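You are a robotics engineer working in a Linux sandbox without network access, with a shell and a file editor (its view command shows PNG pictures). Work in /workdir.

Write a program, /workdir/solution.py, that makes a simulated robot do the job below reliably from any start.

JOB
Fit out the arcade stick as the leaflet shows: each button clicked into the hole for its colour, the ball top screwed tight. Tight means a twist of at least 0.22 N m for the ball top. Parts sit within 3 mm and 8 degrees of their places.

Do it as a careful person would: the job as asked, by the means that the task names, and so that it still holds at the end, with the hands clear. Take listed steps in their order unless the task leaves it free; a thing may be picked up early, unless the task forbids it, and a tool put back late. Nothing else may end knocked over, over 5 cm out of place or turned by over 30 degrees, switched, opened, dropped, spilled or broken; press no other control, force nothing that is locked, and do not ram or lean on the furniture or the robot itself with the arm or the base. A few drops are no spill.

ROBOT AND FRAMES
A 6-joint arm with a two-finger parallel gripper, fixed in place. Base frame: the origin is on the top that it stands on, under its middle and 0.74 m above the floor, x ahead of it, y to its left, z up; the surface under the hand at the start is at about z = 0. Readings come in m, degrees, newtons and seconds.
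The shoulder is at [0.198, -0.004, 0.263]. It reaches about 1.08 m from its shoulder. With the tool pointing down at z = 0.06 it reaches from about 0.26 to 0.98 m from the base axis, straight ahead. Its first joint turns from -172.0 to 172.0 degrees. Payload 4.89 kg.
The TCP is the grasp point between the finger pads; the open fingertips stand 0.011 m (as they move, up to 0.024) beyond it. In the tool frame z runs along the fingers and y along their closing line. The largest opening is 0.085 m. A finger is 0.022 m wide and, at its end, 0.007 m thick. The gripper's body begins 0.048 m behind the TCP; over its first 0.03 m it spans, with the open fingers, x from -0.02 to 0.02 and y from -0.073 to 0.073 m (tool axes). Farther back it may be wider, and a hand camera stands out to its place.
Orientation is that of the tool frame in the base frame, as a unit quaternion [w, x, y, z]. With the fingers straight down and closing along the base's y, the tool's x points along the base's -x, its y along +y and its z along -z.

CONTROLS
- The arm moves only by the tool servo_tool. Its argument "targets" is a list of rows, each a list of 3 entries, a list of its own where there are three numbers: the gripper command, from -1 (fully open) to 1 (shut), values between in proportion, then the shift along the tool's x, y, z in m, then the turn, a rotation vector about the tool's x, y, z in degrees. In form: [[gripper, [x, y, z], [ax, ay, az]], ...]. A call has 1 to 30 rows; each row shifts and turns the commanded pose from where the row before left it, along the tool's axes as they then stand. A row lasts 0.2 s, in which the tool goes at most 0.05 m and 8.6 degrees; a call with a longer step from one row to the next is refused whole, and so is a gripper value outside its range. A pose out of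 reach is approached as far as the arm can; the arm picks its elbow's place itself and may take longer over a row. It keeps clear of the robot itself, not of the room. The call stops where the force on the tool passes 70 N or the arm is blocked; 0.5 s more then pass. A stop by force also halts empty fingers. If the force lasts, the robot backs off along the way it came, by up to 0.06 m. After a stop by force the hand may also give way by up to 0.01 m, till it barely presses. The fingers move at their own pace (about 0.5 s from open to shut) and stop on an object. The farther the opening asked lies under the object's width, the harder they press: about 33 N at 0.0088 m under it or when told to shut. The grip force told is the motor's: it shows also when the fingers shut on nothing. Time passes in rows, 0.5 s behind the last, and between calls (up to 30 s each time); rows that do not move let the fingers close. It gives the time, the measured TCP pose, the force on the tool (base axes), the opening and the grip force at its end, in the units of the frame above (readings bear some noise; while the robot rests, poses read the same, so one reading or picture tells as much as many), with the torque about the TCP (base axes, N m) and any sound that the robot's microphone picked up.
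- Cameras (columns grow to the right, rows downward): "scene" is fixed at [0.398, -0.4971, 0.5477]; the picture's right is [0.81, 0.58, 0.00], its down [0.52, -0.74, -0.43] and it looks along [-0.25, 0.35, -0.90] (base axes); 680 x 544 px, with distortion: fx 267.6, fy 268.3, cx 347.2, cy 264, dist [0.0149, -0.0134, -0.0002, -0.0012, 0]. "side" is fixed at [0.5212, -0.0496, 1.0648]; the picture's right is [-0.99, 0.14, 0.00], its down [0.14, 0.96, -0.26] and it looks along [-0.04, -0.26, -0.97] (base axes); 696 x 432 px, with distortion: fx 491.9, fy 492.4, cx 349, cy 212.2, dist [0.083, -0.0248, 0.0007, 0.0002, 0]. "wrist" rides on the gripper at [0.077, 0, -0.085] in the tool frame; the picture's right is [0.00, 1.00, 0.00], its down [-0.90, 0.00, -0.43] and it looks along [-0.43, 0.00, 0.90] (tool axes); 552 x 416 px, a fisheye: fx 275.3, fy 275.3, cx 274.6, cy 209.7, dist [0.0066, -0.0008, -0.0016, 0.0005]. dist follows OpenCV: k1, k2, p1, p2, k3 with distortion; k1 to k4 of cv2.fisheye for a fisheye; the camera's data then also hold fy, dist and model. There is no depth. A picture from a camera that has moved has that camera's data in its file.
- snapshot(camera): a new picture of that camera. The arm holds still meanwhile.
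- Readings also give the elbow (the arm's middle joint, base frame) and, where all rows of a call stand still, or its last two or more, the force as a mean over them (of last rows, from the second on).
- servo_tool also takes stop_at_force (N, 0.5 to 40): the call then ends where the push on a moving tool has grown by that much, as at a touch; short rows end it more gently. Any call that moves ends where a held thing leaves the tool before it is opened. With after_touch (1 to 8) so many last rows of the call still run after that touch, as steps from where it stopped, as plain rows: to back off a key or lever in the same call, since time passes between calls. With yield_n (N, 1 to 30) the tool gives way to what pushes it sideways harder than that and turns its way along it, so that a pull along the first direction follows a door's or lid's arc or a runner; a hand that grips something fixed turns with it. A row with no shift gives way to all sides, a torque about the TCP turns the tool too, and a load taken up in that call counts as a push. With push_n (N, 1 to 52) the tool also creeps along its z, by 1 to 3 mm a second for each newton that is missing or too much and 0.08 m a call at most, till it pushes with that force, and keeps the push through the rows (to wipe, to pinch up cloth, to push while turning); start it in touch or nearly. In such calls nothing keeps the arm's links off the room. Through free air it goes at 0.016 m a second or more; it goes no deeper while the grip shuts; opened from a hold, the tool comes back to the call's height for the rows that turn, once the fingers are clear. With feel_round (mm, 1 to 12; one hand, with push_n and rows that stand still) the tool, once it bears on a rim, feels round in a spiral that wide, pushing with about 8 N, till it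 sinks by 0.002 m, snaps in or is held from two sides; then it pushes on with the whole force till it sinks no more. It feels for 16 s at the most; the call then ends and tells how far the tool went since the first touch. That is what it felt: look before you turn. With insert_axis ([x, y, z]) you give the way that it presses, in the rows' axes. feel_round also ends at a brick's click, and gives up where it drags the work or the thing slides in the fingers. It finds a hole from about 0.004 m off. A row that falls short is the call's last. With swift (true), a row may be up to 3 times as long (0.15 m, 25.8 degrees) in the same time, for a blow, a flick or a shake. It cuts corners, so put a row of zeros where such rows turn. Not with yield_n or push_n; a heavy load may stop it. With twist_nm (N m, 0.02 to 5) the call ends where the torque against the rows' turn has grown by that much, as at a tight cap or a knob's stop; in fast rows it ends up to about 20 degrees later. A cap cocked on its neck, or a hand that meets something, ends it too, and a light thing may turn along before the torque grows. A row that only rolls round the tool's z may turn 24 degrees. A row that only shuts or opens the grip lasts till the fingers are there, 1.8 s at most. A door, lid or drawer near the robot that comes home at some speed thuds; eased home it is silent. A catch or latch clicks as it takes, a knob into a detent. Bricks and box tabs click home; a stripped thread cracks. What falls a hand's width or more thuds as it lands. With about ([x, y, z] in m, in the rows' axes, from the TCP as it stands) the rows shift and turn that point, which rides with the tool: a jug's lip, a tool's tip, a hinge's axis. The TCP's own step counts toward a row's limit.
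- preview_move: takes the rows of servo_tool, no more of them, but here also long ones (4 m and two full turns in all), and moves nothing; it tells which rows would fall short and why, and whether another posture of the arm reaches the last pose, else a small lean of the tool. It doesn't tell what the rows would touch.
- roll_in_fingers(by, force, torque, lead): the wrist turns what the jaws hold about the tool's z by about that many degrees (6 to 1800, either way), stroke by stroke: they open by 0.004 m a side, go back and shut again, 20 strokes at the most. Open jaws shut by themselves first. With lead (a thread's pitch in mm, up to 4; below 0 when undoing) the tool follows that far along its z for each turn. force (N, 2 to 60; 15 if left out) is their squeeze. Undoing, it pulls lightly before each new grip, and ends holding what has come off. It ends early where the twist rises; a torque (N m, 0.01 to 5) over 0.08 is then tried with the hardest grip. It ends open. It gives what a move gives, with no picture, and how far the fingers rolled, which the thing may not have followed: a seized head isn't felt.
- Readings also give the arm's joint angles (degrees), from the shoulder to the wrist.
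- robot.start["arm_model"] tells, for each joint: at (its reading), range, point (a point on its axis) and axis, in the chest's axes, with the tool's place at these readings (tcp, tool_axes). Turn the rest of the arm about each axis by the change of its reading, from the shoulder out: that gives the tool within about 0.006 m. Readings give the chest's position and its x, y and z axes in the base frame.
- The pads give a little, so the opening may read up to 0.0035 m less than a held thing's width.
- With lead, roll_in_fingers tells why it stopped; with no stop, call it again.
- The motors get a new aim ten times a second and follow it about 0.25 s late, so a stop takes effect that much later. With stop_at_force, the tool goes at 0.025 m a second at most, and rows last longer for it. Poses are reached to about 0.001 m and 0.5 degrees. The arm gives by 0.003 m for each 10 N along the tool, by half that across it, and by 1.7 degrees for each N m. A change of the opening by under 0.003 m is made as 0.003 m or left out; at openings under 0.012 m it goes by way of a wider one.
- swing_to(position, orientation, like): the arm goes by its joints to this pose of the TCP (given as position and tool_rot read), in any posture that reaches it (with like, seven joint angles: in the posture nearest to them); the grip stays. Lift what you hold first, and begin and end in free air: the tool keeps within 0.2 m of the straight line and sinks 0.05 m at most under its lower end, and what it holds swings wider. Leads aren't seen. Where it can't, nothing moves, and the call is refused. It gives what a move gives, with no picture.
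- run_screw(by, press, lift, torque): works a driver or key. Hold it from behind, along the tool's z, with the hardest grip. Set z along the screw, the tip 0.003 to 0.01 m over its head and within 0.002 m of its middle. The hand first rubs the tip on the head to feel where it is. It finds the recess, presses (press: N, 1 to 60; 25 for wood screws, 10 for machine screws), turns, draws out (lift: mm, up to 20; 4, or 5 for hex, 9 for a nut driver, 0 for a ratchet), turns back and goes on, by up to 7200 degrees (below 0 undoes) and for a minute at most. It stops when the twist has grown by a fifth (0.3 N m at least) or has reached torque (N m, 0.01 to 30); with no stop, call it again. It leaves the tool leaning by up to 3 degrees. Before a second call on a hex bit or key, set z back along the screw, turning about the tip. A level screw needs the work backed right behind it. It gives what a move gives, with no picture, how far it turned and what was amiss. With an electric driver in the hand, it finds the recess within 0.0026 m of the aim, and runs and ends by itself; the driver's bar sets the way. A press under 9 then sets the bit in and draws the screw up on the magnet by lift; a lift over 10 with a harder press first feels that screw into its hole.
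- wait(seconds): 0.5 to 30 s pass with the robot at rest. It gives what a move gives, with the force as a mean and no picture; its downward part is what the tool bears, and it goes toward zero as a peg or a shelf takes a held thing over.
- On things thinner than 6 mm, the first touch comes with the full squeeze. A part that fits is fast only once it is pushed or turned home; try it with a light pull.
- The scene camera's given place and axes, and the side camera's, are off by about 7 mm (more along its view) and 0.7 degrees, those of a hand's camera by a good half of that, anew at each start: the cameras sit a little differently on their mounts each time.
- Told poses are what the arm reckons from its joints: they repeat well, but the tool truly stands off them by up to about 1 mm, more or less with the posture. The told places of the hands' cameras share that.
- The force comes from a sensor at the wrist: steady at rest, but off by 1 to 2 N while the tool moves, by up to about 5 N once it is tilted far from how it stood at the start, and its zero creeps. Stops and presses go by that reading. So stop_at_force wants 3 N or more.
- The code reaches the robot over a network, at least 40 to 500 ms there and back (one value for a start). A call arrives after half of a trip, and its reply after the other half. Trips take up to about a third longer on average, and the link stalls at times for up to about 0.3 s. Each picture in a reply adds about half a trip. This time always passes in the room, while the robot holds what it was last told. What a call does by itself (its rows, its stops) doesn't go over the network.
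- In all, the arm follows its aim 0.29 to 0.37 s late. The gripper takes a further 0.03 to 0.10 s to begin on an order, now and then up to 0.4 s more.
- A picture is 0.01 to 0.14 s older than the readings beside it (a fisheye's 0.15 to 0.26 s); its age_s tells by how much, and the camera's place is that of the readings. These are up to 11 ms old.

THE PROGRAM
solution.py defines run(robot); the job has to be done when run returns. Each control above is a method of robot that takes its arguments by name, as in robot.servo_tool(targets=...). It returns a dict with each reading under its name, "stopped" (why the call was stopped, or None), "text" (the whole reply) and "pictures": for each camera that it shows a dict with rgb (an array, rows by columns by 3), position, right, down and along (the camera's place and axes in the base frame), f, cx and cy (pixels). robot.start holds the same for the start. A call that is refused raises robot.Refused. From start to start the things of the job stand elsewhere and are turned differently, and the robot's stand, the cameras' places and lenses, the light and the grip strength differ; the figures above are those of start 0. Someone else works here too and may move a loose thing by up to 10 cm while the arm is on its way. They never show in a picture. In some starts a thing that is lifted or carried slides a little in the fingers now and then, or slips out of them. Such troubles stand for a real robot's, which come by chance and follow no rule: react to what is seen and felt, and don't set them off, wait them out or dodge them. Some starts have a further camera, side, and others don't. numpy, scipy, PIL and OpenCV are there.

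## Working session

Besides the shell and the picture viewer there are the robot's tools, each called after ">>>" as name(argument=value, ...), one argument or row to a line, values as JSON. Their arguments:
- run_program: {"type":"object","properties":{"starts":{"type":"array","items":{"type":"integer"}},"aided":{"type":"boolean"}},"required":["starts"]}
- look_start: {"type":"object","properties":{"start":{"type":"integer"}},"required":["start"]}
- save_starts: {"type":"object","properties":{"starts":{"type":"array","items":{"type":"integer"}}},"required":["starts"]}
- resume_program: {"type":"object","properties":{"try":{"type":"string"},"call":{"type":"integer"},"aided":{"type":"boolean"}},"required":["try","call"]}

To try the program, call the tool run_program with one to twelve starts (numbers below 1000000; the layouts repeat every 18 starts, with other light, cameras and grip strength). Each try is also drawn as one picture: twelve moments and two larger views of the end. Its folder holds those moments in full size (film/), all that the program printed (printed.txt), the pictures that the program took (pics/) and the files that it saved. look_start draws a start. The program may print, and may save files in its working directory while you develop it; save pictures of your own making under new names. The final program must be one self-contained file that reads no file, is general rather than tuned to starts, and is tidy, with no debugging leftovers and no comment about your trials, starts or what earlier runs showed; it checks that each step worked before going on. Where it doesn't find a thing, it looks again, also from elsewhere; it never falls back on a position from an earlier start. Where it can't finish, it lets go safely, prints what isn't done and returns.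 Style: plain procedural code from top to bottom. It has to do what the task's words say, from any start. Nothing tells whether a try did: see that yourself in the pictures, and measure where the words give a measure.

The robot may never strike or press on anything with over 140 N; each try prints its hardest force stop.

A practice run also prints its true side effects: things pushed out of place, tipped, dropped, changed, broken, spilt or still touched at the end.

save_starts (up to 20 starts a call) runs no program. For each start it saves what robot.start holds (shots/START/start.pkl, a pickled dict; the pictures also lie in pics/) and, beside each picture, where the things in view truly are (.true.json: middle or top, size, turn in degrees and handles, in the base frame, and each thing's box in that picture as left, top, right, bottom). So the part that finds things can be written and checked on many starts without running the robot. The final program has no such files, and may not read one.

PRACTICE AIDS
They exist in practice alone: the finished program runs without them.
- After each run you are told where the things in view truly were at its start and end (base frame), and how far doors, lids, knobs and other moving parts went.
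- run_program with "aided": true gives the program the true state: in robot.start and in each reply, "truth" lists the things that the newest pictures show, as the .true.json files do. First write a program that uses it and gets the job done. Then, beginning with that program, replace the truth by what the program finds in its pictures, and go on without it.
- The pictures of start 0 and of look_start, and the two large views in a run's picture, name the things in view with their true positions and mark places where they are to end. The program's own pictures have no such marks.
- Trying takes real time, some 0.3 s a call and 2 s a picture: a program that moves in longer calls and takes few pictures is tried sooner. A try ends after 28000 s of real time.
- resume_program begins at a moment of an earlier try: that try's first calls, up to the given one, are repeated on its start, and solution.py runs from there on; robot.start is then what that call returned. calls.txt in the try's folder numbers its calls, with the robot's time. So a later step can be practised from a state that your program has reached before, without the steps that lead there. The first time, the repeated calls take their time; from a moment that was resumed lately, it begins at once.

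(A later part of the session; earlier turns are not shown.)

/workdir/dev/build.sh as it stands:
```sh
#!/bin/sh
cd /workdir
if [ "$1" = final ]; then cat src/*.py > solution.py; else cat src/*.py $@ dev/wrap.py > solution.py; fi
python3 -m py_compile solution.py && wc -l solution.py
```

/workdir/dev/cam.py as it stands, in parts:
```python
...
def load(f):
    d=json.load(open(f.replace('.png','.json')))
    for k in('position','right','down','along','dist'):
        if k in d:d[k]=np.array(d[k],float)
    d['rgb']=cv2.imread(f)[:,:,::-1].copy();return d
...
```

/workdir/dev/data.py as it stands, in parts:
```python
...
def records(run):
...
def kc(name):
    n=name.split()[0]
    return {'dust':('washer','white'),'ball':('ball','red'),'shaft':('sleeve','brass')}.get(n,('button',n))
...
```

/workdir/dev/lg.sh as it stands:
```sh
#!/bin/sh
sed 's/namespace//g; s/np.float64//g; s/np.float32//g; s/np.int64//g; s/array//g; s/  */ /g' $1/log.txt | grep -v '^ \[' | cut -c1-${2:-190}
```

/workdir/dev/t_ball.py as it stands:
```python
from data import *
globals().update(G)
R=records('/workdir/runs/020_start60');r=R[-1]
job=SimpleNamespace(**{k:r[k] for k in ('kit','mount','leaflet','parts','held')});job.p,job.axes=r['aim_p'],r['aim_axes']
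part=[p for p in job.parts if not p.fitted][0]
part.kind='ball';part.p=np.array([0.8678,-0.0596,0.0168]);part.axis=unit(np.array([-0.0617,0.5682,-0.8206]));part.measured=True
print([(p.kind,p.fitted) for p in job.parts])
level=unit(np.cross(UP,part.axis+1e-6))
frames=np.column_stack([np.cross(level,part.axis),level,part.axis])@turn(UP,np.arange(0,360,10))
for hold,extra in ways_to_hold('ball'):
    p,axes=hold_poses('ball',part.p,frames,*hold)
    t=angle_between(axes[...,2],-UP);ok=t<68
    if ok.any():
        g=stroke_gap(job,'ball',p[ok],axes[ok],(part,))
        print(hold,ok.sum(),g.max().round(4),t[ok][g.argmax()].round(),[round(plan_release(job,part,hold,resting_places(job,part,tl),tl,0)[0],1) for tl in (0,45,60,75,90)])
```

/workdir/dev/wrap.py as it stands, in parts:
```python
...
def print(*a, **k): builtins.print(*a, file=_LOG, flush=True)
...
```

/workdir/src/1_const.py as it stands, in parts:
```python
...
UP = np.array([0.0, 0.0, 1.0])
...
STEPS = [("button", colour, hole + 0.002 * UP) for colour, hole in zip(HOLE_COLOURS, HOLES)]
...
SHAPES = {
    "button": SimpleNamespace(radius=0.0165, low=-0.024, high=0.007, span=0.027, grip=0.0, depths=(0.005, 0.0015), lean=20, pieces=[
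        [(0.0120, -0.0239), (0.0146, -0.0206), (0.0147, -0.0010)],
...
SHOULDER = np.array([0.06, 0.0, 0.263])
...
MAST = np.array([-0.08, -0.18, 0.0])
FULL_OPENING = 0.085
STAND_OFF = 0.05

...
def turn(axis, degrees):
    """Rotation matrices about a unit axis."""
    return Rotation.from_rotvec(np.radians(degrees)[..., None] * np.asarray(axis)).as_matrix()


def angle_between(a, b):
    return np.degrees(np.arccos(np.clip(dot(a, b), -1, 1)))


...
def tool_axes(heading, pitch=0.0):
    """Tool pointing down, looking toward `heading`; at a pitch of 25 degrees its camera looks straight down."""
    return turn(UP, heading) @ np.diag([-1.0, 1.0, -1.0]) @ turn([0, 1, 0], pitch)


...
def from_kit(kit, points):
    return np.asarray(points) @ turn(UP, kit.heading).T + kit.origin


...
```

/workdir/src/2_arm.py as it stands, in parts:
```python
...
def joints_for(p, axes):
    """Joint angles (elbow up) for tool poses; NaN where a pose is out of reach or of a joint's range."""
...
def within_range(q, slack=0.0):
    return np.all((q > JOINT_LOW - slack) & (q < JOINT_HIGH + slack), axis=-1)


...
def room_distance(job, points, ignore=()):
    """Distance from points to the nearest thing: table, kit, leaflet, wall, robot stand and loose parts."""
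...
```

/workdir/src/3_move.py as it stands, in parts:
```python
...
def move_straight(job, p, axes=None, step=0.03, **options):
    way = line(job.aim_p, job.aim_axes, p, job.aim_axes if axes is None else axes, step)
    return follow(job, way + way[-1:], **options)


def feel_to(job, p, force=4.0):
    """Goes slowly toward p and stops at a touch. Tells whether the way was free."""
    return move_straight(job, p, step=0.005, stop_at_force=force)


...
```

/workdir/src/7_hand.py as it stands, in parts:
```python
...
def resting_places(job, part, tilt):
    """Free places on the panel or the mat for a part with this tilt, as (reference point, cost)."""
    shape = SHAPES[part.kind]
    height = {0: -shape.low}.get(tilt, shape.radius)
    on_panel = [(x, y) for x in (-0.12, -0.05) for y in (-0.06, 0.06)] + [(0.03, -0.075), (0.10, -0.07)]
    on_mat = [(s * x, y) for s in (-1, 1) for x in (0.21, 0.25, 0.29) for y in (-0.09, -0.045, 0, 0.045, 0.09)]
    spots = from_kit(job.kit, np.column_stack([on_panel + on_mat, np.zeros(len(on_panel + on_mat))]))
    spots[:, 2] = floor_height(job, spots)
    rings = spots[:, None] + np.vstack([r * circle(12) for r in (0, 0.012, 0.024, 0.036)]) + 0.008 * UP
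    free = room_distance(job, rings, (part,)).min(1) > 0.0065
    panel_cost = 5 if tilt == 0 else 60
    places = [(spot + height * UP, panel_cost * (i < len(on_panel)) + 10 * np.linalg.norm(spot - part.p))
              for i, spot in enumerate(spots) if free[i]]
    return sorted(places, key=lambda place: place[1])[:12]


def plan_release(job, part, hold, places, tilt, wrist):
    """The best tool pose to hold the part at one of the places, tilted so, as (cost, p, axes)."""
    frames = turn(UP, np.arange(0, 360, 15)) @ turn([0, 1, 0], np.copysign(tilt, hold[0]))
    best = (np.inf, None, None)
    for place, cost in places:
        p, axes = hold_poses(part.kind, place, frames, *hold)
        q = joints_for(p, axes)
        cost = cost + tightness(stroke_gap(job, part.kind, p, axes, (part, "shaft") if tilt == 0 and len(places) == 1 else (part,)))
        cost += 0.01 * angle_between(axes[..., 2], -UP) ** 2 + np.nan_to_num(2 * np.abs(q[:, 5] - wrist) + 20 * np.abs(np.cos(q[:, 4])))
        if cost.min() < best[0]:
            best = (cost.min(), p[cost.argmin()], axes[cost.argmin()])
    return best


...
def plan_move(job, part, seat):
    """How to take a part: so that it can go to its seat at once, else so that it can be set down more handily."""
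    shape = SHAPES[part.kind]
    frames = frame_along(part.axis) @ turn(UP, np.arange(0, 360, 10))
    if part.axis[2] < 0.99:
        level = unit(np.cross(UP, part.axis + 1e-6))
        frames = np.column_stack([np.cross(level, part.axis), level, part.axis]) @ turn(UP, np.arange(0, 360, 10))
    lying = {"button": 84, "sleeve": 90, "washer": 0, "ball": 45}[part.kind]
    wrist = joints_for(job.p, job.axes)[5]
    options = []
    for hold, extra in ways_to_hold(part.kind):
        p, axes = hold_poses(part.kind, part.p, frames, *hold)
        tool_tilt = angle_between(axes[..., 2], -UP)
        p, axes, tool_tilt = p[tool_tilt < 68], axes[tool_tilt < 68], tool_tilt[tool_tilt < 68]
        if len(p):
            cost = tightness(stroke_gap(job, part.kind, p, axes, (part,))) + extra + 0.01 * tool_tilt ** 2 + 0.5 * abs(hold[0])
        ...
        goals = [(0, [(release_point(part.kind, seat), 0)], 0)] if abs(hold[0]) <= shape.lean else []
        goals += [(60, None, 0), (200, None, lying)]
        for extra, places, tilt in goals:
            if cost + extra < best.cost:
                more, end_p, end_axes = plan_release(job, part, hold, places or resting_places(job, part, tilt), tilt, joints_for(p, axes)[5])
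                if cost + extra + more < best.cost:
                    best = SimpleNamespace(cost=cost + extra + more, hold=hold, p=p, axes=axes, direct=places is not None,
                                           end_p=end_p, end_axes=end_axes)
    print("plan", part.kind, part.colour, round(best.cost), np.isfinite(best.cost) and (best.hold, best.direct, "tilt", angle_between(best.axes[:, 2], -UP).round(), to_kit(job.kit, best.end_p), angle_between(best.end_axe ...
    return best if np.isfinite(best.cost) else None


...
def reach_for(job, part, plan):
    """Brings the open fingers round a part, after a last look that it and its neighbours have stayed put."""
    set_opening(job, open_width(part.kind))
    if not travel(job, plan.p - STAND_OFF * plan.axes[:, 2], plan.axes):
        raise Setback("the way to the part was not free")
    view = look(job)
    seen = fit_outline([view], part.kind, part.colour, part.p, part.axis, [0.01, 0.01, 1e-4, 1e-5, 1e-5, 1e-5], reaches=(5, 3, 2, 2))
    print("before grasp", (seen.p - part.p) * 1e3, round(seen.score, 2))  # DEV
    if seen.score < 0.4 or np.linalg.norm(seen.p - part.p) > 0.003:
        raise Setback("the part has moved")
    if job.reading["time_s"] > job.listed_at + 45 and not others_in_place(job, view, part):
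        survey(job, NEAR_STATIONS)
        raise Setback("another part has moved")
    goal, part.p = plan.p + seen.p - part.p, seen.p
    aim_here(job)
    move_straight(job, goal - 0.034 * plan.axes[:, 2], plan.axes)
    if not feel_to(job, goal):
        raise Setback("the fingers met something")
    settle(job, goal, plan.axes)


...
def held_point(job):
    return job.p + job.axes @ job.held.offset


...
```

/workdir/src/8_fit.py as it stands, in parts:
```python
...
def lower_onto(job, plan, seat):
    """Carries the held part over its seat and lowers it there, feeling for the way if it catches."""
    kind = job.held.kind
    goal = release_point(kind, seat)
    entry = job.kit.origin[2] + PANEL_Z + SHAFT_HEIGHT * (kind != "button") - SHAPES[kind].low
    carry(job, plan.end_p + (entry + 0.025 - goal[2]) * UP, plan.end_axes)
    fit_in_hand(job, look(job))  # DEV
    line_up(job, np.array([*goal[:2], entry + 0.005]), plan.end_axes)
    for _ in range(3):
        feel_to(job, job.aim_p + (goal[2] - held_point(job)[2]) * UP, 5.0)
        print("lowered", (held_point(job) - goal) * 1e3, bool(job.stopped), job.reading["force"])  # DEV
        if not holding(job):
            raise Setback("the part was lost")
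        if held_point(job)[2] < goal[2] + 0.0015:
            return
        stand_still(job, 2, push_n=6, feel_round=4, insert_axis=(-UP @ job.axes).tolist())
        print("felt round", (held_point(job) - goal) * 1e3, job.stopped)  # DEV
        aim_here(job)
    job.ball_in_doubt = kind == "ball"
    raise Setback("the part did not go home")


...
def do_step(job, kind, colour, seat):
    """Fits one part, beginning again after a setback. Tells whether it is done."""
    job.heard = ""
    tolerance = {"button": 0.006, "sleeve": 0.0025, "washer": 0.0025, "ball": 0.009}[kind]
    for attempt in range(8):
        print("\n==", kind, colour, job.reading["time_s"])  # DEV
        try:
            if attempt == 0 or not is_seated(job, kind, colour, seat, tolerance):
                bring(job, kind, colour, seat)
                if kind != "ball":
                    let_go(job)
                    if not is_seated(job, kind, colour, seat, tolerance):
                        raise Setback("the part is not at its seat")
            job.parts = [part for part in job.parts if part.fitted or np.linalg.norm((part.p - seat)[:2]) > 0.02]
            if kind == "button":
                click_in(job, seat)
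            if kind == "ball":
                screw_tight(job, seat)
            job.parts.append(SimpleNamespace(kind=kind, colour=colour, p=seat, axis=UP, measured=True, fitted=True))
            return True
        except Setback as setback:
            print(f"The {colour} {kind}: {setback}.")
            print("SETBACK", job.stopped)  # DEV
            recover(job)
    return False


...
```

```bash
cd /workdir && python3 - <<'E'
import re
s=open('src/7_hand.py').read()
s=s.replace("turn([0, 1, 0], np.copysign(tilt, hold[0]))","turn([0, 1, 0], -np.copysign(tilt, hold[0]))")
s=s.replace('''    free = room_distance(job, rings, (part,)).min(1) > 0.0065
''','''    free = room_distance(job, rings, (part,)).min(1) > 0.0065
    free &= np.linalg.norm((spots - SHOULDER)[:, :2], axis=1) < EASY_REACH
''')
s=s.replace('print("plan", part.kind, part.colour, round(best.cost),','print("plan", part.kind, part.colour, np.round(best.cost),')
open('src/7_hand.py','w').write(s)
s=open('src/1_const.py').read()
s=s.replace("FULL_OPENING = 0.085\n","EASY_REACH, FULL_OPENING = 0.84, 0.085\n")
open('src/1_const.py','w').write(s)
E
cat >> dev/t_ball.py <<'E'
for d in np.arange(0.8,1.0,0.01):
    p=np.array([0.06+d,0,0.04]);print(round(d,2),[within_range(joints_for(p+h*UP,tool_axes(0))) for h in (0,0.05,0.1,0.15)])
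plan=plan_move(job,part,from_kit(job.kit,STEPS[-1][2]))
E
cd dev && ./py t_ball.py
```

```text
[('ball', False), ('button', True), ('button', True), ('button', True), ('button', True), ('button', True), ('button', True), ('button', True), ('button', True), ('sleeve', True), ('washer', True)]
(np.int64(78), 0.009, 0) 3 -0.0377 67.0 [inf, np.float64(26.7), np.float64(13.5), np.float64(2.2), np.float64(8.7)]
(np.int64(-78), 0.009, 0) 3 0.0041 67.0 [inf, np.float64(26.6), np.float64(14.0), np.float64(2.2), np.float64(7.5)]
(np.int64(90), 0.009, 0) 9 -0.007 55.0 [inf, np.float64(37.8), np.float64(24.1), np.float64(9.5), np.float64(2.1)]
(np.int64(-90), 0.009, 0) 9 0.0038 55.0 [inf, np.float64(47.8), np.float64(24.0), np.float64(10.9), np.float64(2.1)]
(np.int64(105), 0.009, 0) 15 0.004 40.0 [inf, np.float64(54.2), np.float64(37.8), np.float64(24.1), np.float64(9.5)]
(np.int64(-105), 0.009, 0) 15 0.004 40.0 [inf, inf, np.float64(47.8), np.float64(24.0), np.float64(10.9)]
(np.int64(120), 0.009, 0) 19 0.005 25.0 [inf, inf, np.float64(54.2), np.float64(37.8), np.float64(24.1)]
(np.int64(-120), 0.009, 0) 19 0.005 25.0 [inf, inf, inf, np.float64(47.8), np.float64(24.0)]
(np.int64(135), 0.009, 0) 25 0.0067 10.0 [inf, inf, inf, np.float64(54.2), np.float64(37.8)]
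(np.int64(-135), 0.009, 0) 25 0.0067 10.0 [inf, inf, inf, inf, np.float64(47.8)]
(np.int64(78), 0.005, 0) 3 -0.0361 67.0 [inf, np.float64(16.5), np.float64(7.4), np.float64(2.2), np.float64(4.9)]
(np.int64(-78), 0.005, 0) 3 0.0057 67.0 [inf, np.float64(16.4), np.float64(7.9), np.float64(2.2), np.float64(3.7)]
(np.int64(90), 0.005, 0) 9 -0.0047 55.0 [inf, np.float64(28.9), np.float64(14.6), np.float64(4.5), np.float64(2.1)]
(np.int64(-90), 0.005, 0) 9 0.006 55.0 [inf, np.float64(39.3), np.float64(14.5), np.float64(5.9), np.float64(2.1)]
(np.int64(105), 0.005, 0) 15 0.007 40.0 [inf, np.float64(47.9), np.float64(28.9), np.float64(14.6), np.float64(4.5)]
(np.int64(-105), 0.005, 0) 15 0.007 40.0 [inf, inf, np.float64(39.3), np.float64(14.5), np.float64(5.9)]
(np.int64(120), 0.005, 0) 19 0.0086 25.0 [inf, inf, np.float64(47.9), np.float64(28.9), np.float64(14.6)]
(np.int64(-120), 0.005, 0) 19 0.0086 25.0 [inf, inf, inf, np.float64(39.3), np.float64(14.5)]
(np.int64(135), 0.005, 0) 25 0.0106 10.0 [inf, inf, inf, np.float64(47.9), np.float64(28.9)]
(np.int64(-135), 0.005, 0) 25 0.0106 10.0 [inf, inf, inf, inf, np.float64(39.3)]
(np.int64(78), 0.003, np.float64(-0.006)) 3 -0.0409 67.0 [inf, np.float64(16.5), np.float64(5.5), np.float64(2.2), np.float64(4.9)]
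(np.int64(-78), 0.003, np.float64(0.006)) 3 0.0009 67.0 [inf, np.float64(16.4), np.float64(7.2), np.float64(2.2), np.float64(3.7)]
(np.int64(90), 0.003, np.float64(-0.006)) 9 -0.0085 55.0 [inf, np.float64(25.8), np.float64(14.6), np.float64(4.5), np.float64(2.1)]
(np.int64(-90), 0.003, np.float64(0.006)) 9 0.0023 55.0 [inf, np.float64(35.9), np.float64(14.5), np.float64(4.6), np.float64(2.1)]
(np.int64(105), 0.003, np.float64(-0.006)) 15 0.0047 40.0 [inf, np.float64(42.3), np.float64(25.8), np.float64(14.6), np.float64(4.5)]
(np.int64(-105), 0.003, np.float64(0.006)) 15 0.0047 40.0 [inf, inf, np.float64(35.9), np.float64(14.5), np.float64(4.6)]
(np.int64(120), 0.003, np.float64(-0.006)) 19 0.0079 25.0 [inf, np.float64(89.4), np.float64(42.3), np.float64(25.8), np.float64(14.6)]
(np.int64(-120), 0.003, np.float64(0.006)) 19 0.0079 25.0 [inf, inf, inf, np.float64(35.9), np.float64(14.5)]
(np.int64(135), 0.003, np.float64(-0.006)) 25 0.0115 10.0 [inf, inf, np.float64(89.4), np.float64(42.3), np.float64(25.8)]
(np.int64(-135), 0.003, np.float64(0.006)) 25 0.0115 10.0 [inf, inf, inf, inf, np.float64(35.9)]
0.8 [np.True_, np.True_, np.True_, np.True_]
0.81 [np.True_, np.True_, np.True_, np.True_]
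0.82 [np.True_, np.True_, np.True_, np.True_]
0.83 [np.True_, np.True_, np.True_, np.True_]
0.84 [np.True_, np.True_, np.True_, np.True_]
0.85 [np.True_, np.True_, np.True_, np.True_]
0.86 [np.True_, np.True_, np.True_, np.True_]
0.87 [np.True_, np.True_, np.True_, np.True_]
0.88 [np.True_, np.True_, np.True_, np.True_]
0.89 [np.True_, np.True_, np.True_, np.True_]
0.9 [np.True_, np.True_, np.True_, np.True_]
0.91 [np.True_, np.True_, np.True_, np.False_]
0.92 [np.True_, np.False_, np.False_, np.False_]
0.93 [np.False_, np.False_, np.False_, np.False_]
0.94 [np.False_, np.False_, np.False_, np.False_]
0.95 [np.False_, np.False_, np.False_, np.False_]
0.96 [np.False_, np.False_, np.False_, np.False_]
0.97 [np.False_, np.False_, np.False_, np.False_]
0.98 [np.False_, np.False_, np.False_, np.False_]
0.99 [np.False_, np.False_, np.False_, np.False_]
plan ball red 328.0 ((np.int64(-78), 0.009, 0), False, 'tilt', np.float64(67.0), array([0.2138, 0.0834, 0.0373]), np.float64(33.0))
```

```bash
cd /workdir && sed -i 's/"washer": 0, "ball": 45}/"washer": 0, "ball": 90}/' src/7_hand.py && (cd dev && ./py t_ball.py | tail -1) && for s in 55 57 60 61 56; do echo "--- $s"; dev/lg.sh runs/020_start$s 170 | grep -E "^(The|SETBACK|plan|felt|Stopped|Not done|real)" | head -22 | cut -c1-130; done; dev/build.sh
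```

```text
plan ball red 294.0 ((np.int64(-90), 0.009, 0), False, 'tilt', np.float64(55.0), array([-0.21  , -0.    ,  0.0396]), np.float64(0.0))
--- 55
plan button white 11 ((0, 0.005, 0), True, 'tilt', (0.0), ([0.1138, 0.0227, 0.0933]), (0.0))
felt round [ -0.2532 0.4503 -11.0504] None
plan button yellow 1 ((0, 0.005, 0), True, 'tilt', (0.0), ([0.0773, 0.0298, 0.0933]), (0.0))
plan button orange 1 ((0, 0.005, 0), True, 'tilt', (0.0), ([0.0407, 0.0298, 0.0933]), (0.0))
plan button red 2 ((0, 0.005, 0), True, 'tilt', (0.0), ([0.0043, 0.0157, 0.0933]), (0.0))
plan button white 5 ((0, 0.005, 0), True, 'tilt', (0.0), ([ 0.1068, -0.0173, 0.0933]), (0.0))
plan button green 129 (((42), 0.005, 0), False, 'tilt', (42.0), ([ 0.2813, -0.0364, 0.0456]), (42.0))
plan button green 26 (((-10), 0.005, 0), True, 'tilt', (10.0), ([ 0.0675, -0.0118, 0.093 ]), (10.0))
plan button teal 41 (((-10), 0.005, 0), True, 'tilt', (10.0), ([ 0.0365, -0.0118, 0.093 ]), (10.0))
plan button blue 6 ((0, 0.005, 0), True, 'tilt', (0.0), ([-0.0028, -0.0243, 0.0933]), (0.0))
plan sleeve brass 1 ((0, 0.006, 0), True, 'tilt', (0.0), ([-0.085 , -0.0022, 0.1008]), (0.0))
plan washer white 28 (((-10), 0.004, 0), True, 'tilt', (10.0), ([-0.0822, -0.0038, 0.0874]), (10.0))
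plan ball red 6 ((0, 0.009, 0), True, 'tilt', (0.0), ([-0.085 , -0.0022, 0.125 ]), (0.0))
real time 970 cpu 24
--- 57
plan button white 0 ((0, 0.005, 0), True, 'tilt', (0.0), ([0.1138, 0.0227, 0.0933]), (0.0))
plan button yellow 1 ((0, 0.005, 0), True, 'tilt', (0.0), ([0.0772, 0.0297, 0.0933]), (0.0))
plan button orange 3 ((0, 0.005, 0), True, 'tilt', (0.0), ([0.0408, 0.0298, 0.0933]), (0.0))
plan button red 3 ((0, 0.005, 0), True, 'tilt', (0.0), ([0.0042, 0.0157, 0.0933]), (0.0))
felt round [ 1.8252 -0.1892 -9.3208] stopped in row 2: it sank and bears again, or is held from two sides; the commanded pose is n
plan button white 155 (((-66), 0.005, 0), False, 'tilt', (17.0), ([-0.0382, -0.0718, 0.0914]), (66.0))
plan button white 0 ((0, 0.005, 0), True, 'tilt', (0.0), ([ 0.1067, -0.0172, 0.0933]), (0.0))
The white button: the part has moved.
SETBACK None
plan button white 1 ((0, 0.005, 0), True, 'tilt', (0.0), ([ 0.1067, -0.0172, 0.0933]), (0.0))
plan button green 27 (((-10), 0.005, 0), True, 'tilt', (10.0), ([ 0.0675, -0.0118, 0.093 ]), (10.0))
felt round [-0.0855 0.3078 -8.1997] None
plan button teal 39 (((-10), 0.005, 0), True, 'tilt', (10.0), ([ 0.0365, -0.0118, 0.093 ]), (10.0))
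plan button blue 7 ((0, 0.005, 0), True, 'tilt', (0.0), ([-0.0027, -0.0242, 0.0933]), (0.0))
plan sleeve brass 10 ((0, 0.006, 0), True, 'tilt', (0.0), ([-0.085 , -0.0022, 0.1008]), (0.0))
plan washer white 13 ((0, 0.004, 0), True, 'tilt', (0.0), ([-0.085 , -0.0022, 0.0877]), (0.0))
plan ball red 4 ((0, 0.009, 0), True, 'tilt', (0.0), ([-0.085 , -0.0022, 0.1251]), (0.0))
real time 1103 cpu 28
--- 60
plan button white 2 ((0, 0.005, 0), True, 'tilt', (0.0), ([0.1138, 0.0228, 0.0933]), (0.0))
plan button yellow 127 (((42), 0.005, 0), False, 'tilt', (41.0), ([ 0.2868, -0.0782, 0.0456]), (42.0))
plan button yellow 0 ((0, 0.005, 0), True, 'tilt', (0.0), ([0.0772, 0.0298, 0.0933]), (0.0))
felt round [ -0.2735 0.1007 -10.9421] stopped in row 2: it sank and bears again, or is held from two sides; the commanded pose is 
plan button orange 1 ((0, 0.005, 0), True, 'tilt', (0.0), ([0.0408, 0.0298, 0.0933]), (0.0))
plan button red 2 ((0, 0.005, 0), True, 'tilt', (0.0), ([0.0042, 0.0158, 0.0933]), (0.0))
plan button white 131 (((-42), 0.005, 0), False, 'tilt', (42.0), ([ 0.29 , -0.0778, 0.0456]), (42.0))
plan button white 0 ((0, 0.005, 0), True, 'tilt', (0.0), ([ 0.1068, -0.0173, 0.0933]), (0.0))
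plan button green 28 (((-10), 0.005, 0), True, 'tilt', (10.0), ([ 0.0675, -0.0118, 0.093 ]), (10.0))
felt round [ 0.3042 0.7585 -9.0376] None
plan button teal 39 (((-10), 0.005, 0), True, 'tilt', (10.0), ([ 0.0365, -0.0118, 0.093 ]), (10.0))
plan button blue 6 ((0, 0.005, 0), True, 'tilt', (0.0), ([-0.0028, -0.0242, 0.0933]), (0.0))
plan sleeve brass 0 ((0, 0.006, 0), True, 'tilt', (0.0), ([-0.085 , -0.0022, 0.1008]), (0.0))
plan washer white 13 ((0, 0.004, 0), True, 'tilt', (0.0), ([-0.085 , -0.0022, 0.0877]), (0.0))
--- 61
plan button white 0 ((0, 0.005, 0), True, 'tilt', (0.0), ([0.1138, 0.0227, 0.0933]), (0.0))
plan button yellow 8 ((0, 0.005, 0), True, 'tilt', (22.0), ([0.0772, 0.0298, 0.0933]), (0.0))
plan button orange 2 ((0, 0.005, 0), True, 'tilt', (0.0), ([0.0408, 0.0298, 0.0933]), (0.0))
felt round [ 0.4383 0.3977 -10.1765] stopped in row 2: it sank and bears again, or is held from two sides; the commanded pose is n
plan button red 3 ((0, 0.005, 0), True, 'tilt', (0.0), ([0.0043, 0.0158, 0.0933]), (0.0))
plan button white 0 ((0, 0.005, 0), True, 'tilt', (0.0), ([ 0.1067, -0.0173, 0.0933]), (0.0))
felt round [ 0.0794 0.3435 -10.3873] stopped in row 2: it sank and bears again, or is held from two sides; the commanded pose is n
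plan button green 27 (((-10), 0.005, 0), True, 'tilt', (10.0), ([ 0.0675, -0.0118, 0.093 ]), (10.0))
plan button teal 40 ((0, 0.0015, 0), True, 'tilt', (0.0), ([ 0.0338, -0.0103, 0.0968]), (0.0))
The teal button: the grip is not on the part.
SETBACK None
plan button teal 41 ((0, 0.0015, 0), True, 'tilt', (0.0), ([ 0.0338, -0.0103, 0.0968]), (0.0))
plan button blue 7 ((0, 0.005, 0), True, 'tilt', (0.0), ([-0.0028, -0.0242, 0.0933]), (0.0))
plan sleeve brass 0 ((0, 0.006, 0), True, 'tilt', (0.0), ([-0.085 , -0.0022, 0.1008]), (0.0))
plan washer white 14 ((0, 0.004, 0), True, 'tilt', (0.0), ([-0.085 , -0.0022, 0.0877]), (0.0))
plan ball red 6 ((0, 0.009, 0), True, 'tilt', (0.0), ([-0.085 , -0.0022, 0.125 ]), (0.0))
real time 1041 cpu 23
--- 56
plan button white 0 ((0, 0.005, 0), True, 'tilt', (0.0), ([0.1138, 0.0228, 0.0933]), (0.0))
The white button: the grip is not on the part.
SETBACK None
plan button white 11 (((-10), 0.005, 0), True, 'tilt', (10.0), ([0.111 , 0.0243, 0.093 ]), (10.0))
plan button yellow 3 ((0, 0.005, 0), True, 'tilt', (0.0), ([0.0772, 0.0298, 0.0933]), (0.0))
plan button orange 2 ((0, 0.005, 0), True, 'tilt', (0.0), ([0.0408, 0.0297, 0.0933]), (0.0))
plan button red 2 ((0, 0.005, 0), True, 'tilt', (0.0), ([0.0043, 0.0158, 0.0933]), (0.0))
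plan button white 4 ((0, 0.005, 0), True, 'tilt', (0.0), ([ 0.1067, -0.0173, 0.0933]), (0.0))
plan button green 27 (((-10), 0.005, 0), True, 'tilt', (10.0), ([ 0.0675, -0.0118, 0.093 ]), (10.0))
plan button teal 43 (((10), 0.005, 0), True, 'tilt', (10.0), ([ 0.0365, -0.0118, 0.093 ]), (10.0))
plan button blue 9 ((0, 0.005, 0), True, 'tilt', (0.0), ([-0.0027, -0.0243, 0.0933]), (0.0))
plan sleeve brass 4 ((0, 0.006, 0), True, 'tilt', (0.0), ([-0.085 , -0.0022, 0.1008]), (0.0))
plan washer white 14 ((0, 0.004, 0), True, 'tilt', (0.0), ([-0.085 , -0.0022, 0.0877]), (0.0))
plan ball red 88 (((-10), 0.009, 0), False, 'tilt', (10.0), ([-0.2879, 0.0888, 0.037 ]), (10.0))
plan ball red 90 (((-10), 0.009, 0), False, 'tilt', (10.0), ([-0.2879, 0.0888, 0.037 ]), (10.0))
plan ball red 89 (((-10), 0.009, 0), False, 'tilt', (10.0), ([-0.2879, 0.0888, 0.037 ]), (10.0))
plan ball red 89 (((-10), 0.009, 0), False, 'tilt', (10.0), ([-0.2879, 0.0888, 0.037 ]), (10.0))
plan ball red 89 (((-10), 0.009, 0), False, 'tilt', (10.0), ([-0.2879, 0.0888, 0.037 ]), (10.0))
The red ball: the part could not be stood up.
SETBACK None
plan ball red 90 (((-10), 0.009, 0), False, 'tilt', (10.0), ([-0.2879, 0.0888, 0.037 ]), (10.0))
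plan ball red 89 (((-10), 0.009, 0), False, 'tilt', (10.0), ([-0.2879, 0.0888, 0.037 ]), (10.0))
1405 solution.py
```

```bash
cd /workdir && for s in 55 57 60 61; do echo "--- $s"; dev/lg.sh runs/020_start$s 110 | grep -B9 -A1 -E "^felt" | grep -E "^(in hand|line up|lowered|felt|before)" ; done
```

```text
--- 55
before grasp [-0.1756 0.1653 -0.0031] 0.9
in hand button [-2.1517 0.233 0.3893] 8.7 0.73
in hand button [-1.5463 0.3364 -0.7631] 8.2 0.67
line up [ 0.4528 -0.6094 0.325 ]
line up [ 0.4025 -0.7344 0.0464]
line up [-0.4356 0.7447 0.2219]
in hand button [-1.2955 0.2181 -0.3969] 6.9 0.62
lowered [-0.2283 0.2685 4.5496] True [-0.2, 0.3, -0.1]
felt round [ -0.2532 0.4503 -11.0504] None
lowered [-0.0532 -0.1497 -9.7504] True [0.8, 0.7, 0.7]
--- 57
before grasp [ 0.0888 0.0644 -0.007 ] 0.93
in hand button [-0.1884 0.055 0.1243] 3.6 0.63
in hand button [ 1.7739 0.3797 -0.7502] 1.6 0.83
line up [-1.0467 -0.181 -0.053 ]
line up [ 0.4427 0.0097 -0.2104]
line up [ 0.1533 0.219 -0.253 ]
in hand button [ 2.1096 0.127 -0.7342] 2.2 0.79
lowered [0.5309 0.3056 5.2791] True [0.6, 0.0, -1.2]
felt round [ 1.8252 -0.1892 -9.3208] stopped in row 2: it sank and bears again, or is held from two sides; the
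lowered [ 1.379 0.2296 -0.4213] False [-0.1, 0.5, -0.7]
before grasp [-0.0639 -0.162 0.0044] 0.73
in hand button [ 1.0863 -0.0606 -0.7027] 2.6 0.62
in hand button [ 0.1926 0.0263 -0.3428] 0.5 0.74
line up [0.4616 0.2132 0.0627]
line up [-0.0426 -0.7009 0.215 ]
line up [-0.0426 0.2287 -0.0257]
in hand button [ 0.3429 -0.1683 -0.3348] 0.9 0.79
lowered [0.3784 0.0638 5.3509] True [1.3, 0.4, -1.0]
felt round [-0.0855 0.3078 -8.1997] None
lowered [-0.3945 0.2533 -7.1036] True [4.9, 1.2, 1.4]
--- 60
before grasp [-0.2322 0.4103 -0.004 ] 1.03
in hand button [-0.0534 0.2081 -0.0591] 0.2 0.79
in hand button [ 0.312 0.3929 -0.4904] 0.6 0.88
line up [-0.35 -0.5248 -0.1732]
line up [-0.2781 0.4872 -0.1744]
line up [ 0.5819 -0.474 -0.3203]
in hand button [ 0.2413 0.3553 -0.3839] 0.3 0.79
lowered [0.3099 0.1743 4.963 ] True [-0.8, 1.5, -0.1]
felt round [ -0.2735 0.1007 -10.9421] stopped in row 2: it sank and bears again, or is held from two sides; th
lowered [-0.1735 0.1007 -0.1421] False [0.3, 0.3, 0.1]
before grasp [-0.1617 0.1453 0.0039] 0.69
in hand button [ 1.2027 0.1127 -0.8935] 3.3 0.52
in hand button [ 0.4152 -0.0849 -0.6558] 0.6 0.72
line up [ 0.0167 -0.8295 0.5138]
line up [ 0.1167 0.3705 -0.5862]
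in hand button [ 0.4099 -0.0803 -0.4758] 1.0 0.74
lowered [-0.2736 0.4434 5.597 ] True [0.8, 0.0, 0.2]
felt round [ 0.3042 0.7585 -9.0376] None
lowered [ 0.2042 0.3585 -2.2376] False [0.1, 0.0, 0.5]
--- 61
before grasp [-0.2692 0.1364 -0.0246] 0.69
in hand button [-0.2458 -0.0747 0.345 ] 0.9 0.57
in hand button [ 0.5388 -0.2618 -0.1265] 0.3 0.62
line up [-0.1884 -0.5278 0.0115]
line up [-0.1624 -0.2538 -0.0972]
in hand button [ 0.8785 -0.2262 -0.1948] 2.1 0.62
lowered [ 0.2886 -0.4305 6.6254] True [-0.2, 0.3, -0.1]
felt round [ 0.4383 0.3977 -10.1765] stopped in row 2: it sank and bears again, or is held from two sides; the
lowered [ 0.3383 0.6977 -0.5765] False [-0.1, -0.2, -0.5]
before grasp [ 0.0968 -0.068 0.0077] 0.89
in hand button [-1.8061 0.1312 0.6563] 5.2 0.61
in hand button [ 0.8531 0.0686 -0.8275] 1.2 0.7
line up [-0.1354 0.2123 0.1523]
in hand button [ 0.5042 0.2293 -0.5099] 0.1 0.72
lowered [-0.0518 -0.0613 4.3152] True [0.2, 0.4, -0.7]
felt round [ 0.0794 0.3435 -10.3873] stopped in row 2: it sank and bears again, or is held from two sides; the
lowered [ 0.0794 0.6435 -0.1873] False [-0.2, -0.3, 0.0]
```

```bash
cd /workdir && for s in 56 57 61; do echo "--- $s"; dev/lg.sh runs/020_start$s 150 | grep -B4 -A9 -E "^The (white|teal)" ; done
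```

```text
--- 56
== button white 40.6
measure white 2 ('button', ([ 0.2371, -0.3817, 0.0243]), ([-0., -0., 1.]), ([0.85, 0.92, 0.6 , 0.5 ]))
plan button white 0 ((0, 0.005, 0), True, 'tilt', (0.0), ([0.1138, 0.0228, 0.0933]), (0.0))
before grasp [ 0.1706 -0.0381 -0.0101] 0.93
The white button: the grip is not on the part.
SETBACK None

== button white 73.1
seat head white [-0.2836 -0.2538 2.0233] 0.16 0.05
seat head white [ 0.1674 1.0713 -4.1724] 0.32 0.0
seat head white [ 0.2154 -0.5672 4.5323] 0.15 0.23
measure white 0 None
listed [('red', ([ 0.235, -0.32 , 0.018]), 1.0), ('white', ([ 0.91 , -0.305, 0.026]), 0.99), ('red', ([ 0.94 , -0.368, 0.026]), 0.99), ('yellow', ([ 0
measure white 2 ('button', ([ 0.1627, -0.3264, 0.0239]), ([ 0., -0., 1.]), ([0.85, 0.92, 0.51, 0.49]))
--- 57
in hand button [ 5.7029 0.0932 -4.8888] 7.3 0.25
measure white 4 ('button', ([ 0.6289, -0.2439, 0.0842]), ([ 0., -0., 1.]), ([0.49, 0.76, 0.3 , 0.29]))
plan button white 0 ((0, 0.005, 0), True, 'tilt', (0.0), ([ 0.1067, -0.0172, 0.0933]), (0.0))
before grasp [-0.0737 0.1086 -0.0026] 0.37
The white button: the part has moved.
SETBACK None

== button white 348.4
seat head white [ 0.3593 -0.0499 2.6145] 0.12 0.23
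seat head white [0.9484 0.8666 4.262 ] 0.19 0.37
seat head white [-0.6339 -1.091 -1.1278] 0.39 0.0
measure white 2 ('button', ([ 0.6289, -0.2438, 0.0839]), ([ 0., -0., 1.]), ([0.63, 0.79, 0.39, 0.36]))
plan button white 1 ((0, 0.005, 0), True, 'tilt', (0.0), ([ 0.1067, -0.0172, 0.0933]), (0.0))
before grasp [ 0.0835 0.0579 -0.0026] 0.53
--- 61
== button teal 383.9
measure teal 2 ('button', ([ 0.2932, -0.1787, 0.0318]), ([-0., -0., 1.]), ([0.72, 0.82, 0.53, 0.47]))
plan button teal 40 ((0, 0.0015, 0), True, 'tilt', (0.0), ([ 0.0338, -0.0103, 0.0968]), (0.0))
before grasp [-0.3175 -0.1727 -0.0155] 0.68
The teal button: the grip is not on the part.
SETBACK None

== button teal 413.8
seat head teal [ 1.9425 -0.8246 -4.4989] 0.24 0.0
seat head teal [-1.2355 -1.3167 -3.0425] 0.36 0.0
seat head teal [-0.1212 -0.3606 2.1033] 0.35 0.0
measure teal 2 ('button', ([ 0.2937, -0.1795, 0.0319]), ([-0., -0., 1.]), ([0.81, 0.89, 0.61, 0.51]))
plan button teal 41 ((0, 0.0015, 0), True, 'tilt', (0.0), ([ 0.0338, -0.0103, 0.0968]), (0.0))
before grasp [-0.1903 -0.3568 -0.0017] 0.93
```

```bash
cd /workdir && awk '$0 ~ / t (39[5-9]|40[0-9]|41[0-4])\./' runs/020_start61/moves.txt | cut -c1-220; dev/py dev/resume.py runs/020_start61 | awk '$4>383 && $4<416'
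```

```text
245 servo_tool 1 {} t 396.0 [0.2924, -0.1794, 0.1127] F [-0.3, 0.6, 0.1] T [-0.11, -0.02, -0.01] op 0.0441 0.0 None {}
246 servo_tool 5 {} t 397.8 [0.2929, -0.1788, 0.1038] F [-0.2, -0.1, 0.1] T [-0.02, -0.01, 0.02] op 0.0441 0.0 None {}
248 servo_tool 5 {} t 399.8 [0.2931, -0.1787, 0.0877] F [-0.3, -0.3, 0.4] T [0.02, -0.03, 0.01] op 0.0441 0.1 None {}
249 servo_tool 10 {'stop_at_force': 4.0} t 402.5 [0.2928, -0.1783, 0.0543] F [-0.2, 0.1, 0.2] T [-0.05, 0.0, 0.02] op 0.0441 0.1 None {}
250 servo_tool 3 {} t 403.9 [0.2935, -0.1792, 0.0533] F [-0.5, 0.0, 0.4] T [-0.04, -0.06, 0.01] op 0.0441 0.0 None {}
251 servo_tool 3 {} t 405.3 [0.2929, -0.1784, 0.0535] F [-0.4, -0.1, 0.2] T [-0.02, -0.04, 0.0] op 0.0441 0.0 None {}
252 servo_tool 3 {} t 406.6 [0.2923, -0.1791, 0.0541] F [-0.3, 0.2, 0.0] T [-0.05, -0.02, 0.0] op 0.0441 0.1 None {}
253 servo_tool 1 {} t 409.2 [0.293, -0.1794, 0.0564] F [-3.8, 12.2, 54.6] T [0.36, 0.1, 0.04] op 0.0244 23.5 None {}
254 servo_tool 2 {} t 410.4 [0.293, -0.1794, 0.0562] F [2.5, -0.3, 27.1] T [-0.07, -0.08, 0.07] op 0.0244 23.9 None {}
256 servo_tool 1 {} t 411.8 [0.2927, -0.1787, 0.0539] F [-0.1, 0.2, 0.9] T [-0.05, 0.01, 0.01] op 0.0452 0.1 None {}
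257 servo_tool 6 {} t 413.8 [0.2929, -0.1791, 0.0935] F [-0.1, -0.1, -0.3] T [-0.02, 0.0, 0.01] op 0.0452 0.1 None {}
258 servo_tool 1 {} t 414.9 [0.2929, -0.1791, 0.0934] F [-0.4, 0.0, -0.3] T [-0.03, -0.06, 0.0] op 0.0853 0.1 None {}
59 call 242 388.0 bring/find_part/measure/go_and_look None 6
60 call 244 393.3 bring/find_part/measure/go_and_look None 6
61 call 247 397.8 do_step/bring/take/reach_for None 6
62 call 255 410.4 run/do_step/bring/take buttonteal 6
```

```bash
cd /workdir && cat dev/t_hand.py; python3 - <<'E'
import pickle
f=open('/workdir/runs/020_start57/views.pkl','rb')
for i in range(20): r=pickle.load(f)
print(r['truth'][:3] if isinstance(r['truth'],list) else r['truth'])
E
```

```text
from data import *
globals().update(G)
H=[r for run in sys.argv[1:] for r in records(run) if r['held'] and ('check_hold' in r['tag'] or 'line_up' in r['tag'])]
rng=np.random.default_rng(0)
res={}
for r in H:
    v=view(r);h=r['held'];A=v.tool_axes;p=v.told_p+r['mount'].offset-A@r['mount'].eye
    v.free=np.ones_like(v.free)
    ray=unit(h.offset-r['mount'].eye);across=np.cross(ray,[0,1,0])
    for mode in (0,1):
        d=rng.normal(size=3)*[.003,0,.003]*mode;ang=rng.normal()*6*mode
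        sl=[0.003,0.0003,0.003,0.005,0.1,0.005] if h.kind!='ball' else [0.003,0.0003,0.003,1e-5,1e-5,1e-5]
        f=fit_outline([v],h.kind,h.colour,p+A@(h.offset+d),A@turn([0,1,0],ang)@h.held_axis,sl,A,reaches=(12,9,6,4,3,2,2) if mode else (4,3,2,2))
        e=((f.p-p)@A-h.offset)*1e3;a=f.axis@A
        res.setdefault((h.kind,mode),[]).append([e@across,e@ray,np.degrees(np.cross(h.held_axis,a)[1]),f.score])
for k,x in sorted(res.items()):
    print(k,len(x),'mean',np.mean(x,0).round(2),'sd',np.std(x,0).round(2),'min',np.min(x,0).round(2),'max',np.max(x,0).round(2))
[{'name': 'shaft sleeve', 'centre': [0.711, -0.433, 0.023], 'size': [0.014, 0.014, 0.029], 'yaw': 71.0, 'tilt': 0, 'foot_top_z': [0.008, 0.037]}, {'name': 'dust washer', 'centre': [0.86, -0.305, 0.02], 'size': [0.038, 0.036, 0.002], 'yaw': 180.0, 'tilt': 0, 'foot_top_z': [0.019, 0.021]}, {'name': 'red arcade button', 'centre': [0.366, -0.281, 0.023], 'size': [0.033, 0.033, 0.031], 'yaw': -66.0, 'tilt': 0, 'foot_top_z': [0.008, 0.039]}]
```

```bash
cd /workdir && cat > dev/t_slide.py <<'E'
"""true offset of held things in the tool frame, per record"""
from data import *
globals().update(G)
MID={'button':-0.0085,'sleeve':0,'washer':-0.001,'ball':0.0011}
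for run in sys.argv[1:]:
    print('--',run);last=None;line_=''
    for i,r in enumerate(records(run)):
        h=r['held']
        if not h or not hasattr(h,'offset') or not r['truth']: continue
        v=SimpleNamespace(**r['view']);A=v.tool_axes;p=v.told_p+r['mount'].offset-A@r['mount'].eye
        ax=A@h.held_axis;mid=p+A@h.offset+MID[h.kind]*ax
        T=[t for t in r['truth'] if kc(t['name'])==(h.kind,h.colour) ]
        if not T: continue
        t=min(T,key=lambda t:np.linalg.norm(np.array(t['centre'])-mid))
        e=(np.array(t['centre'])-mid)@A*1e3
        dt=t.get('tilt',0)-angle_between(ax,UP)
        key=(h.kind,h.colour,tuple(h.taken_at[0]))
        if key!=last: 
            if line_ and big: print(line_)
            line_=f"{i} {h.kind} {h.colour}:";big=False
        last=key
        if 'take' in r['tag'].split('/')[-1]: continue
        line_+=f" [{e[0]:.1f} {e[1]:.1f} {e[2]:.1f} t{dt:.0f}]"
        big|=np.abs(e).max()>1.7 or abs(dt)>2.5
    if big: print(line_)
E
dev/py dev/t_slide.py runs/020_*
```

```text
-- runs/020_start54
90 washer white: [-0.3 0.4 -0.2 t4] [0.5 0.1 0.0 t4] [0.2 0.1 -0.1 t2]
-- runs/020_start55
-- runs/020_start56
107 washer white: [0.4 0.3 -0.7 t3] [-0.8 0.1 -0.1 t3] [-0.1 -0.3 -0.1 t3] [-0.5 0.2 -0.3 t3]
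-- runs/020_start57
41 button red: [1.4 -0.5 0.5 t0] [2.0 -0.9 -0.3 t1] [1.2 -0.6 -0.4 t0] [1.8 -0.3 0.5 t1]
81 button teal: [-1.2 -0.7 0.1 t0] [-1.9 -0.5 -0.2 t0] [-0.7 -0.7 0.4 t1] [-0.8 -0.3 0.2 t1]
-- runs/020_start60
-- runs/020_start61
```

```bash
cd /workdir && python3 - <<'E'
def sub(f,a,b):
    s=open(f).read(); assert s.count(a)==1,(f,a,s.count(a)); open(f,'w').write(s.replace(a,b))
sub('src/1_const.py',"depths=(0.005, 0.0015)","depths=(0.005, 0.003)")
sub('src/7_hand.py',"if seen.score < 0.4 or np.linalg","if seen.score < 0.3 or np.linalg")
sub('src/8_fit.py','''    for _ in range(3):
        feel_to(job, job.aim_p + (goal[2] - held_point(job)[2]) * UP, 5.0)
        print("lowered", (held_point(job) - goal) * 1e3, bool(job.stopped), job.reading["force"])  # DEV
''','''    job.offered = True
    for _ in range(3):
        over = held_point(job)[2] - goal[2]
        move_straight(job, job.aim_p - over * UP, step=0.005, **({"stop_at_force": 5.0} if over > 0 else {}))
        print("lowered", (held_point(job) - goal) * 1e3, bool(job.stopped), job.reading["force"])  # DEV
''')
sub('src/8_fit.py','''    job.heard = ""
''','''    job.heard, job.offered = "", False
''')
sub('src/8_fit.py','''    for attempt in range(8):''','''    for _ in range(8):''')
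sub('src/8_fit.py','''if attempt == 0 or not is_seated''','''if not job.offered or not is_seated''')
E
dev/build.sh
```

```text
1407 solution.py
```

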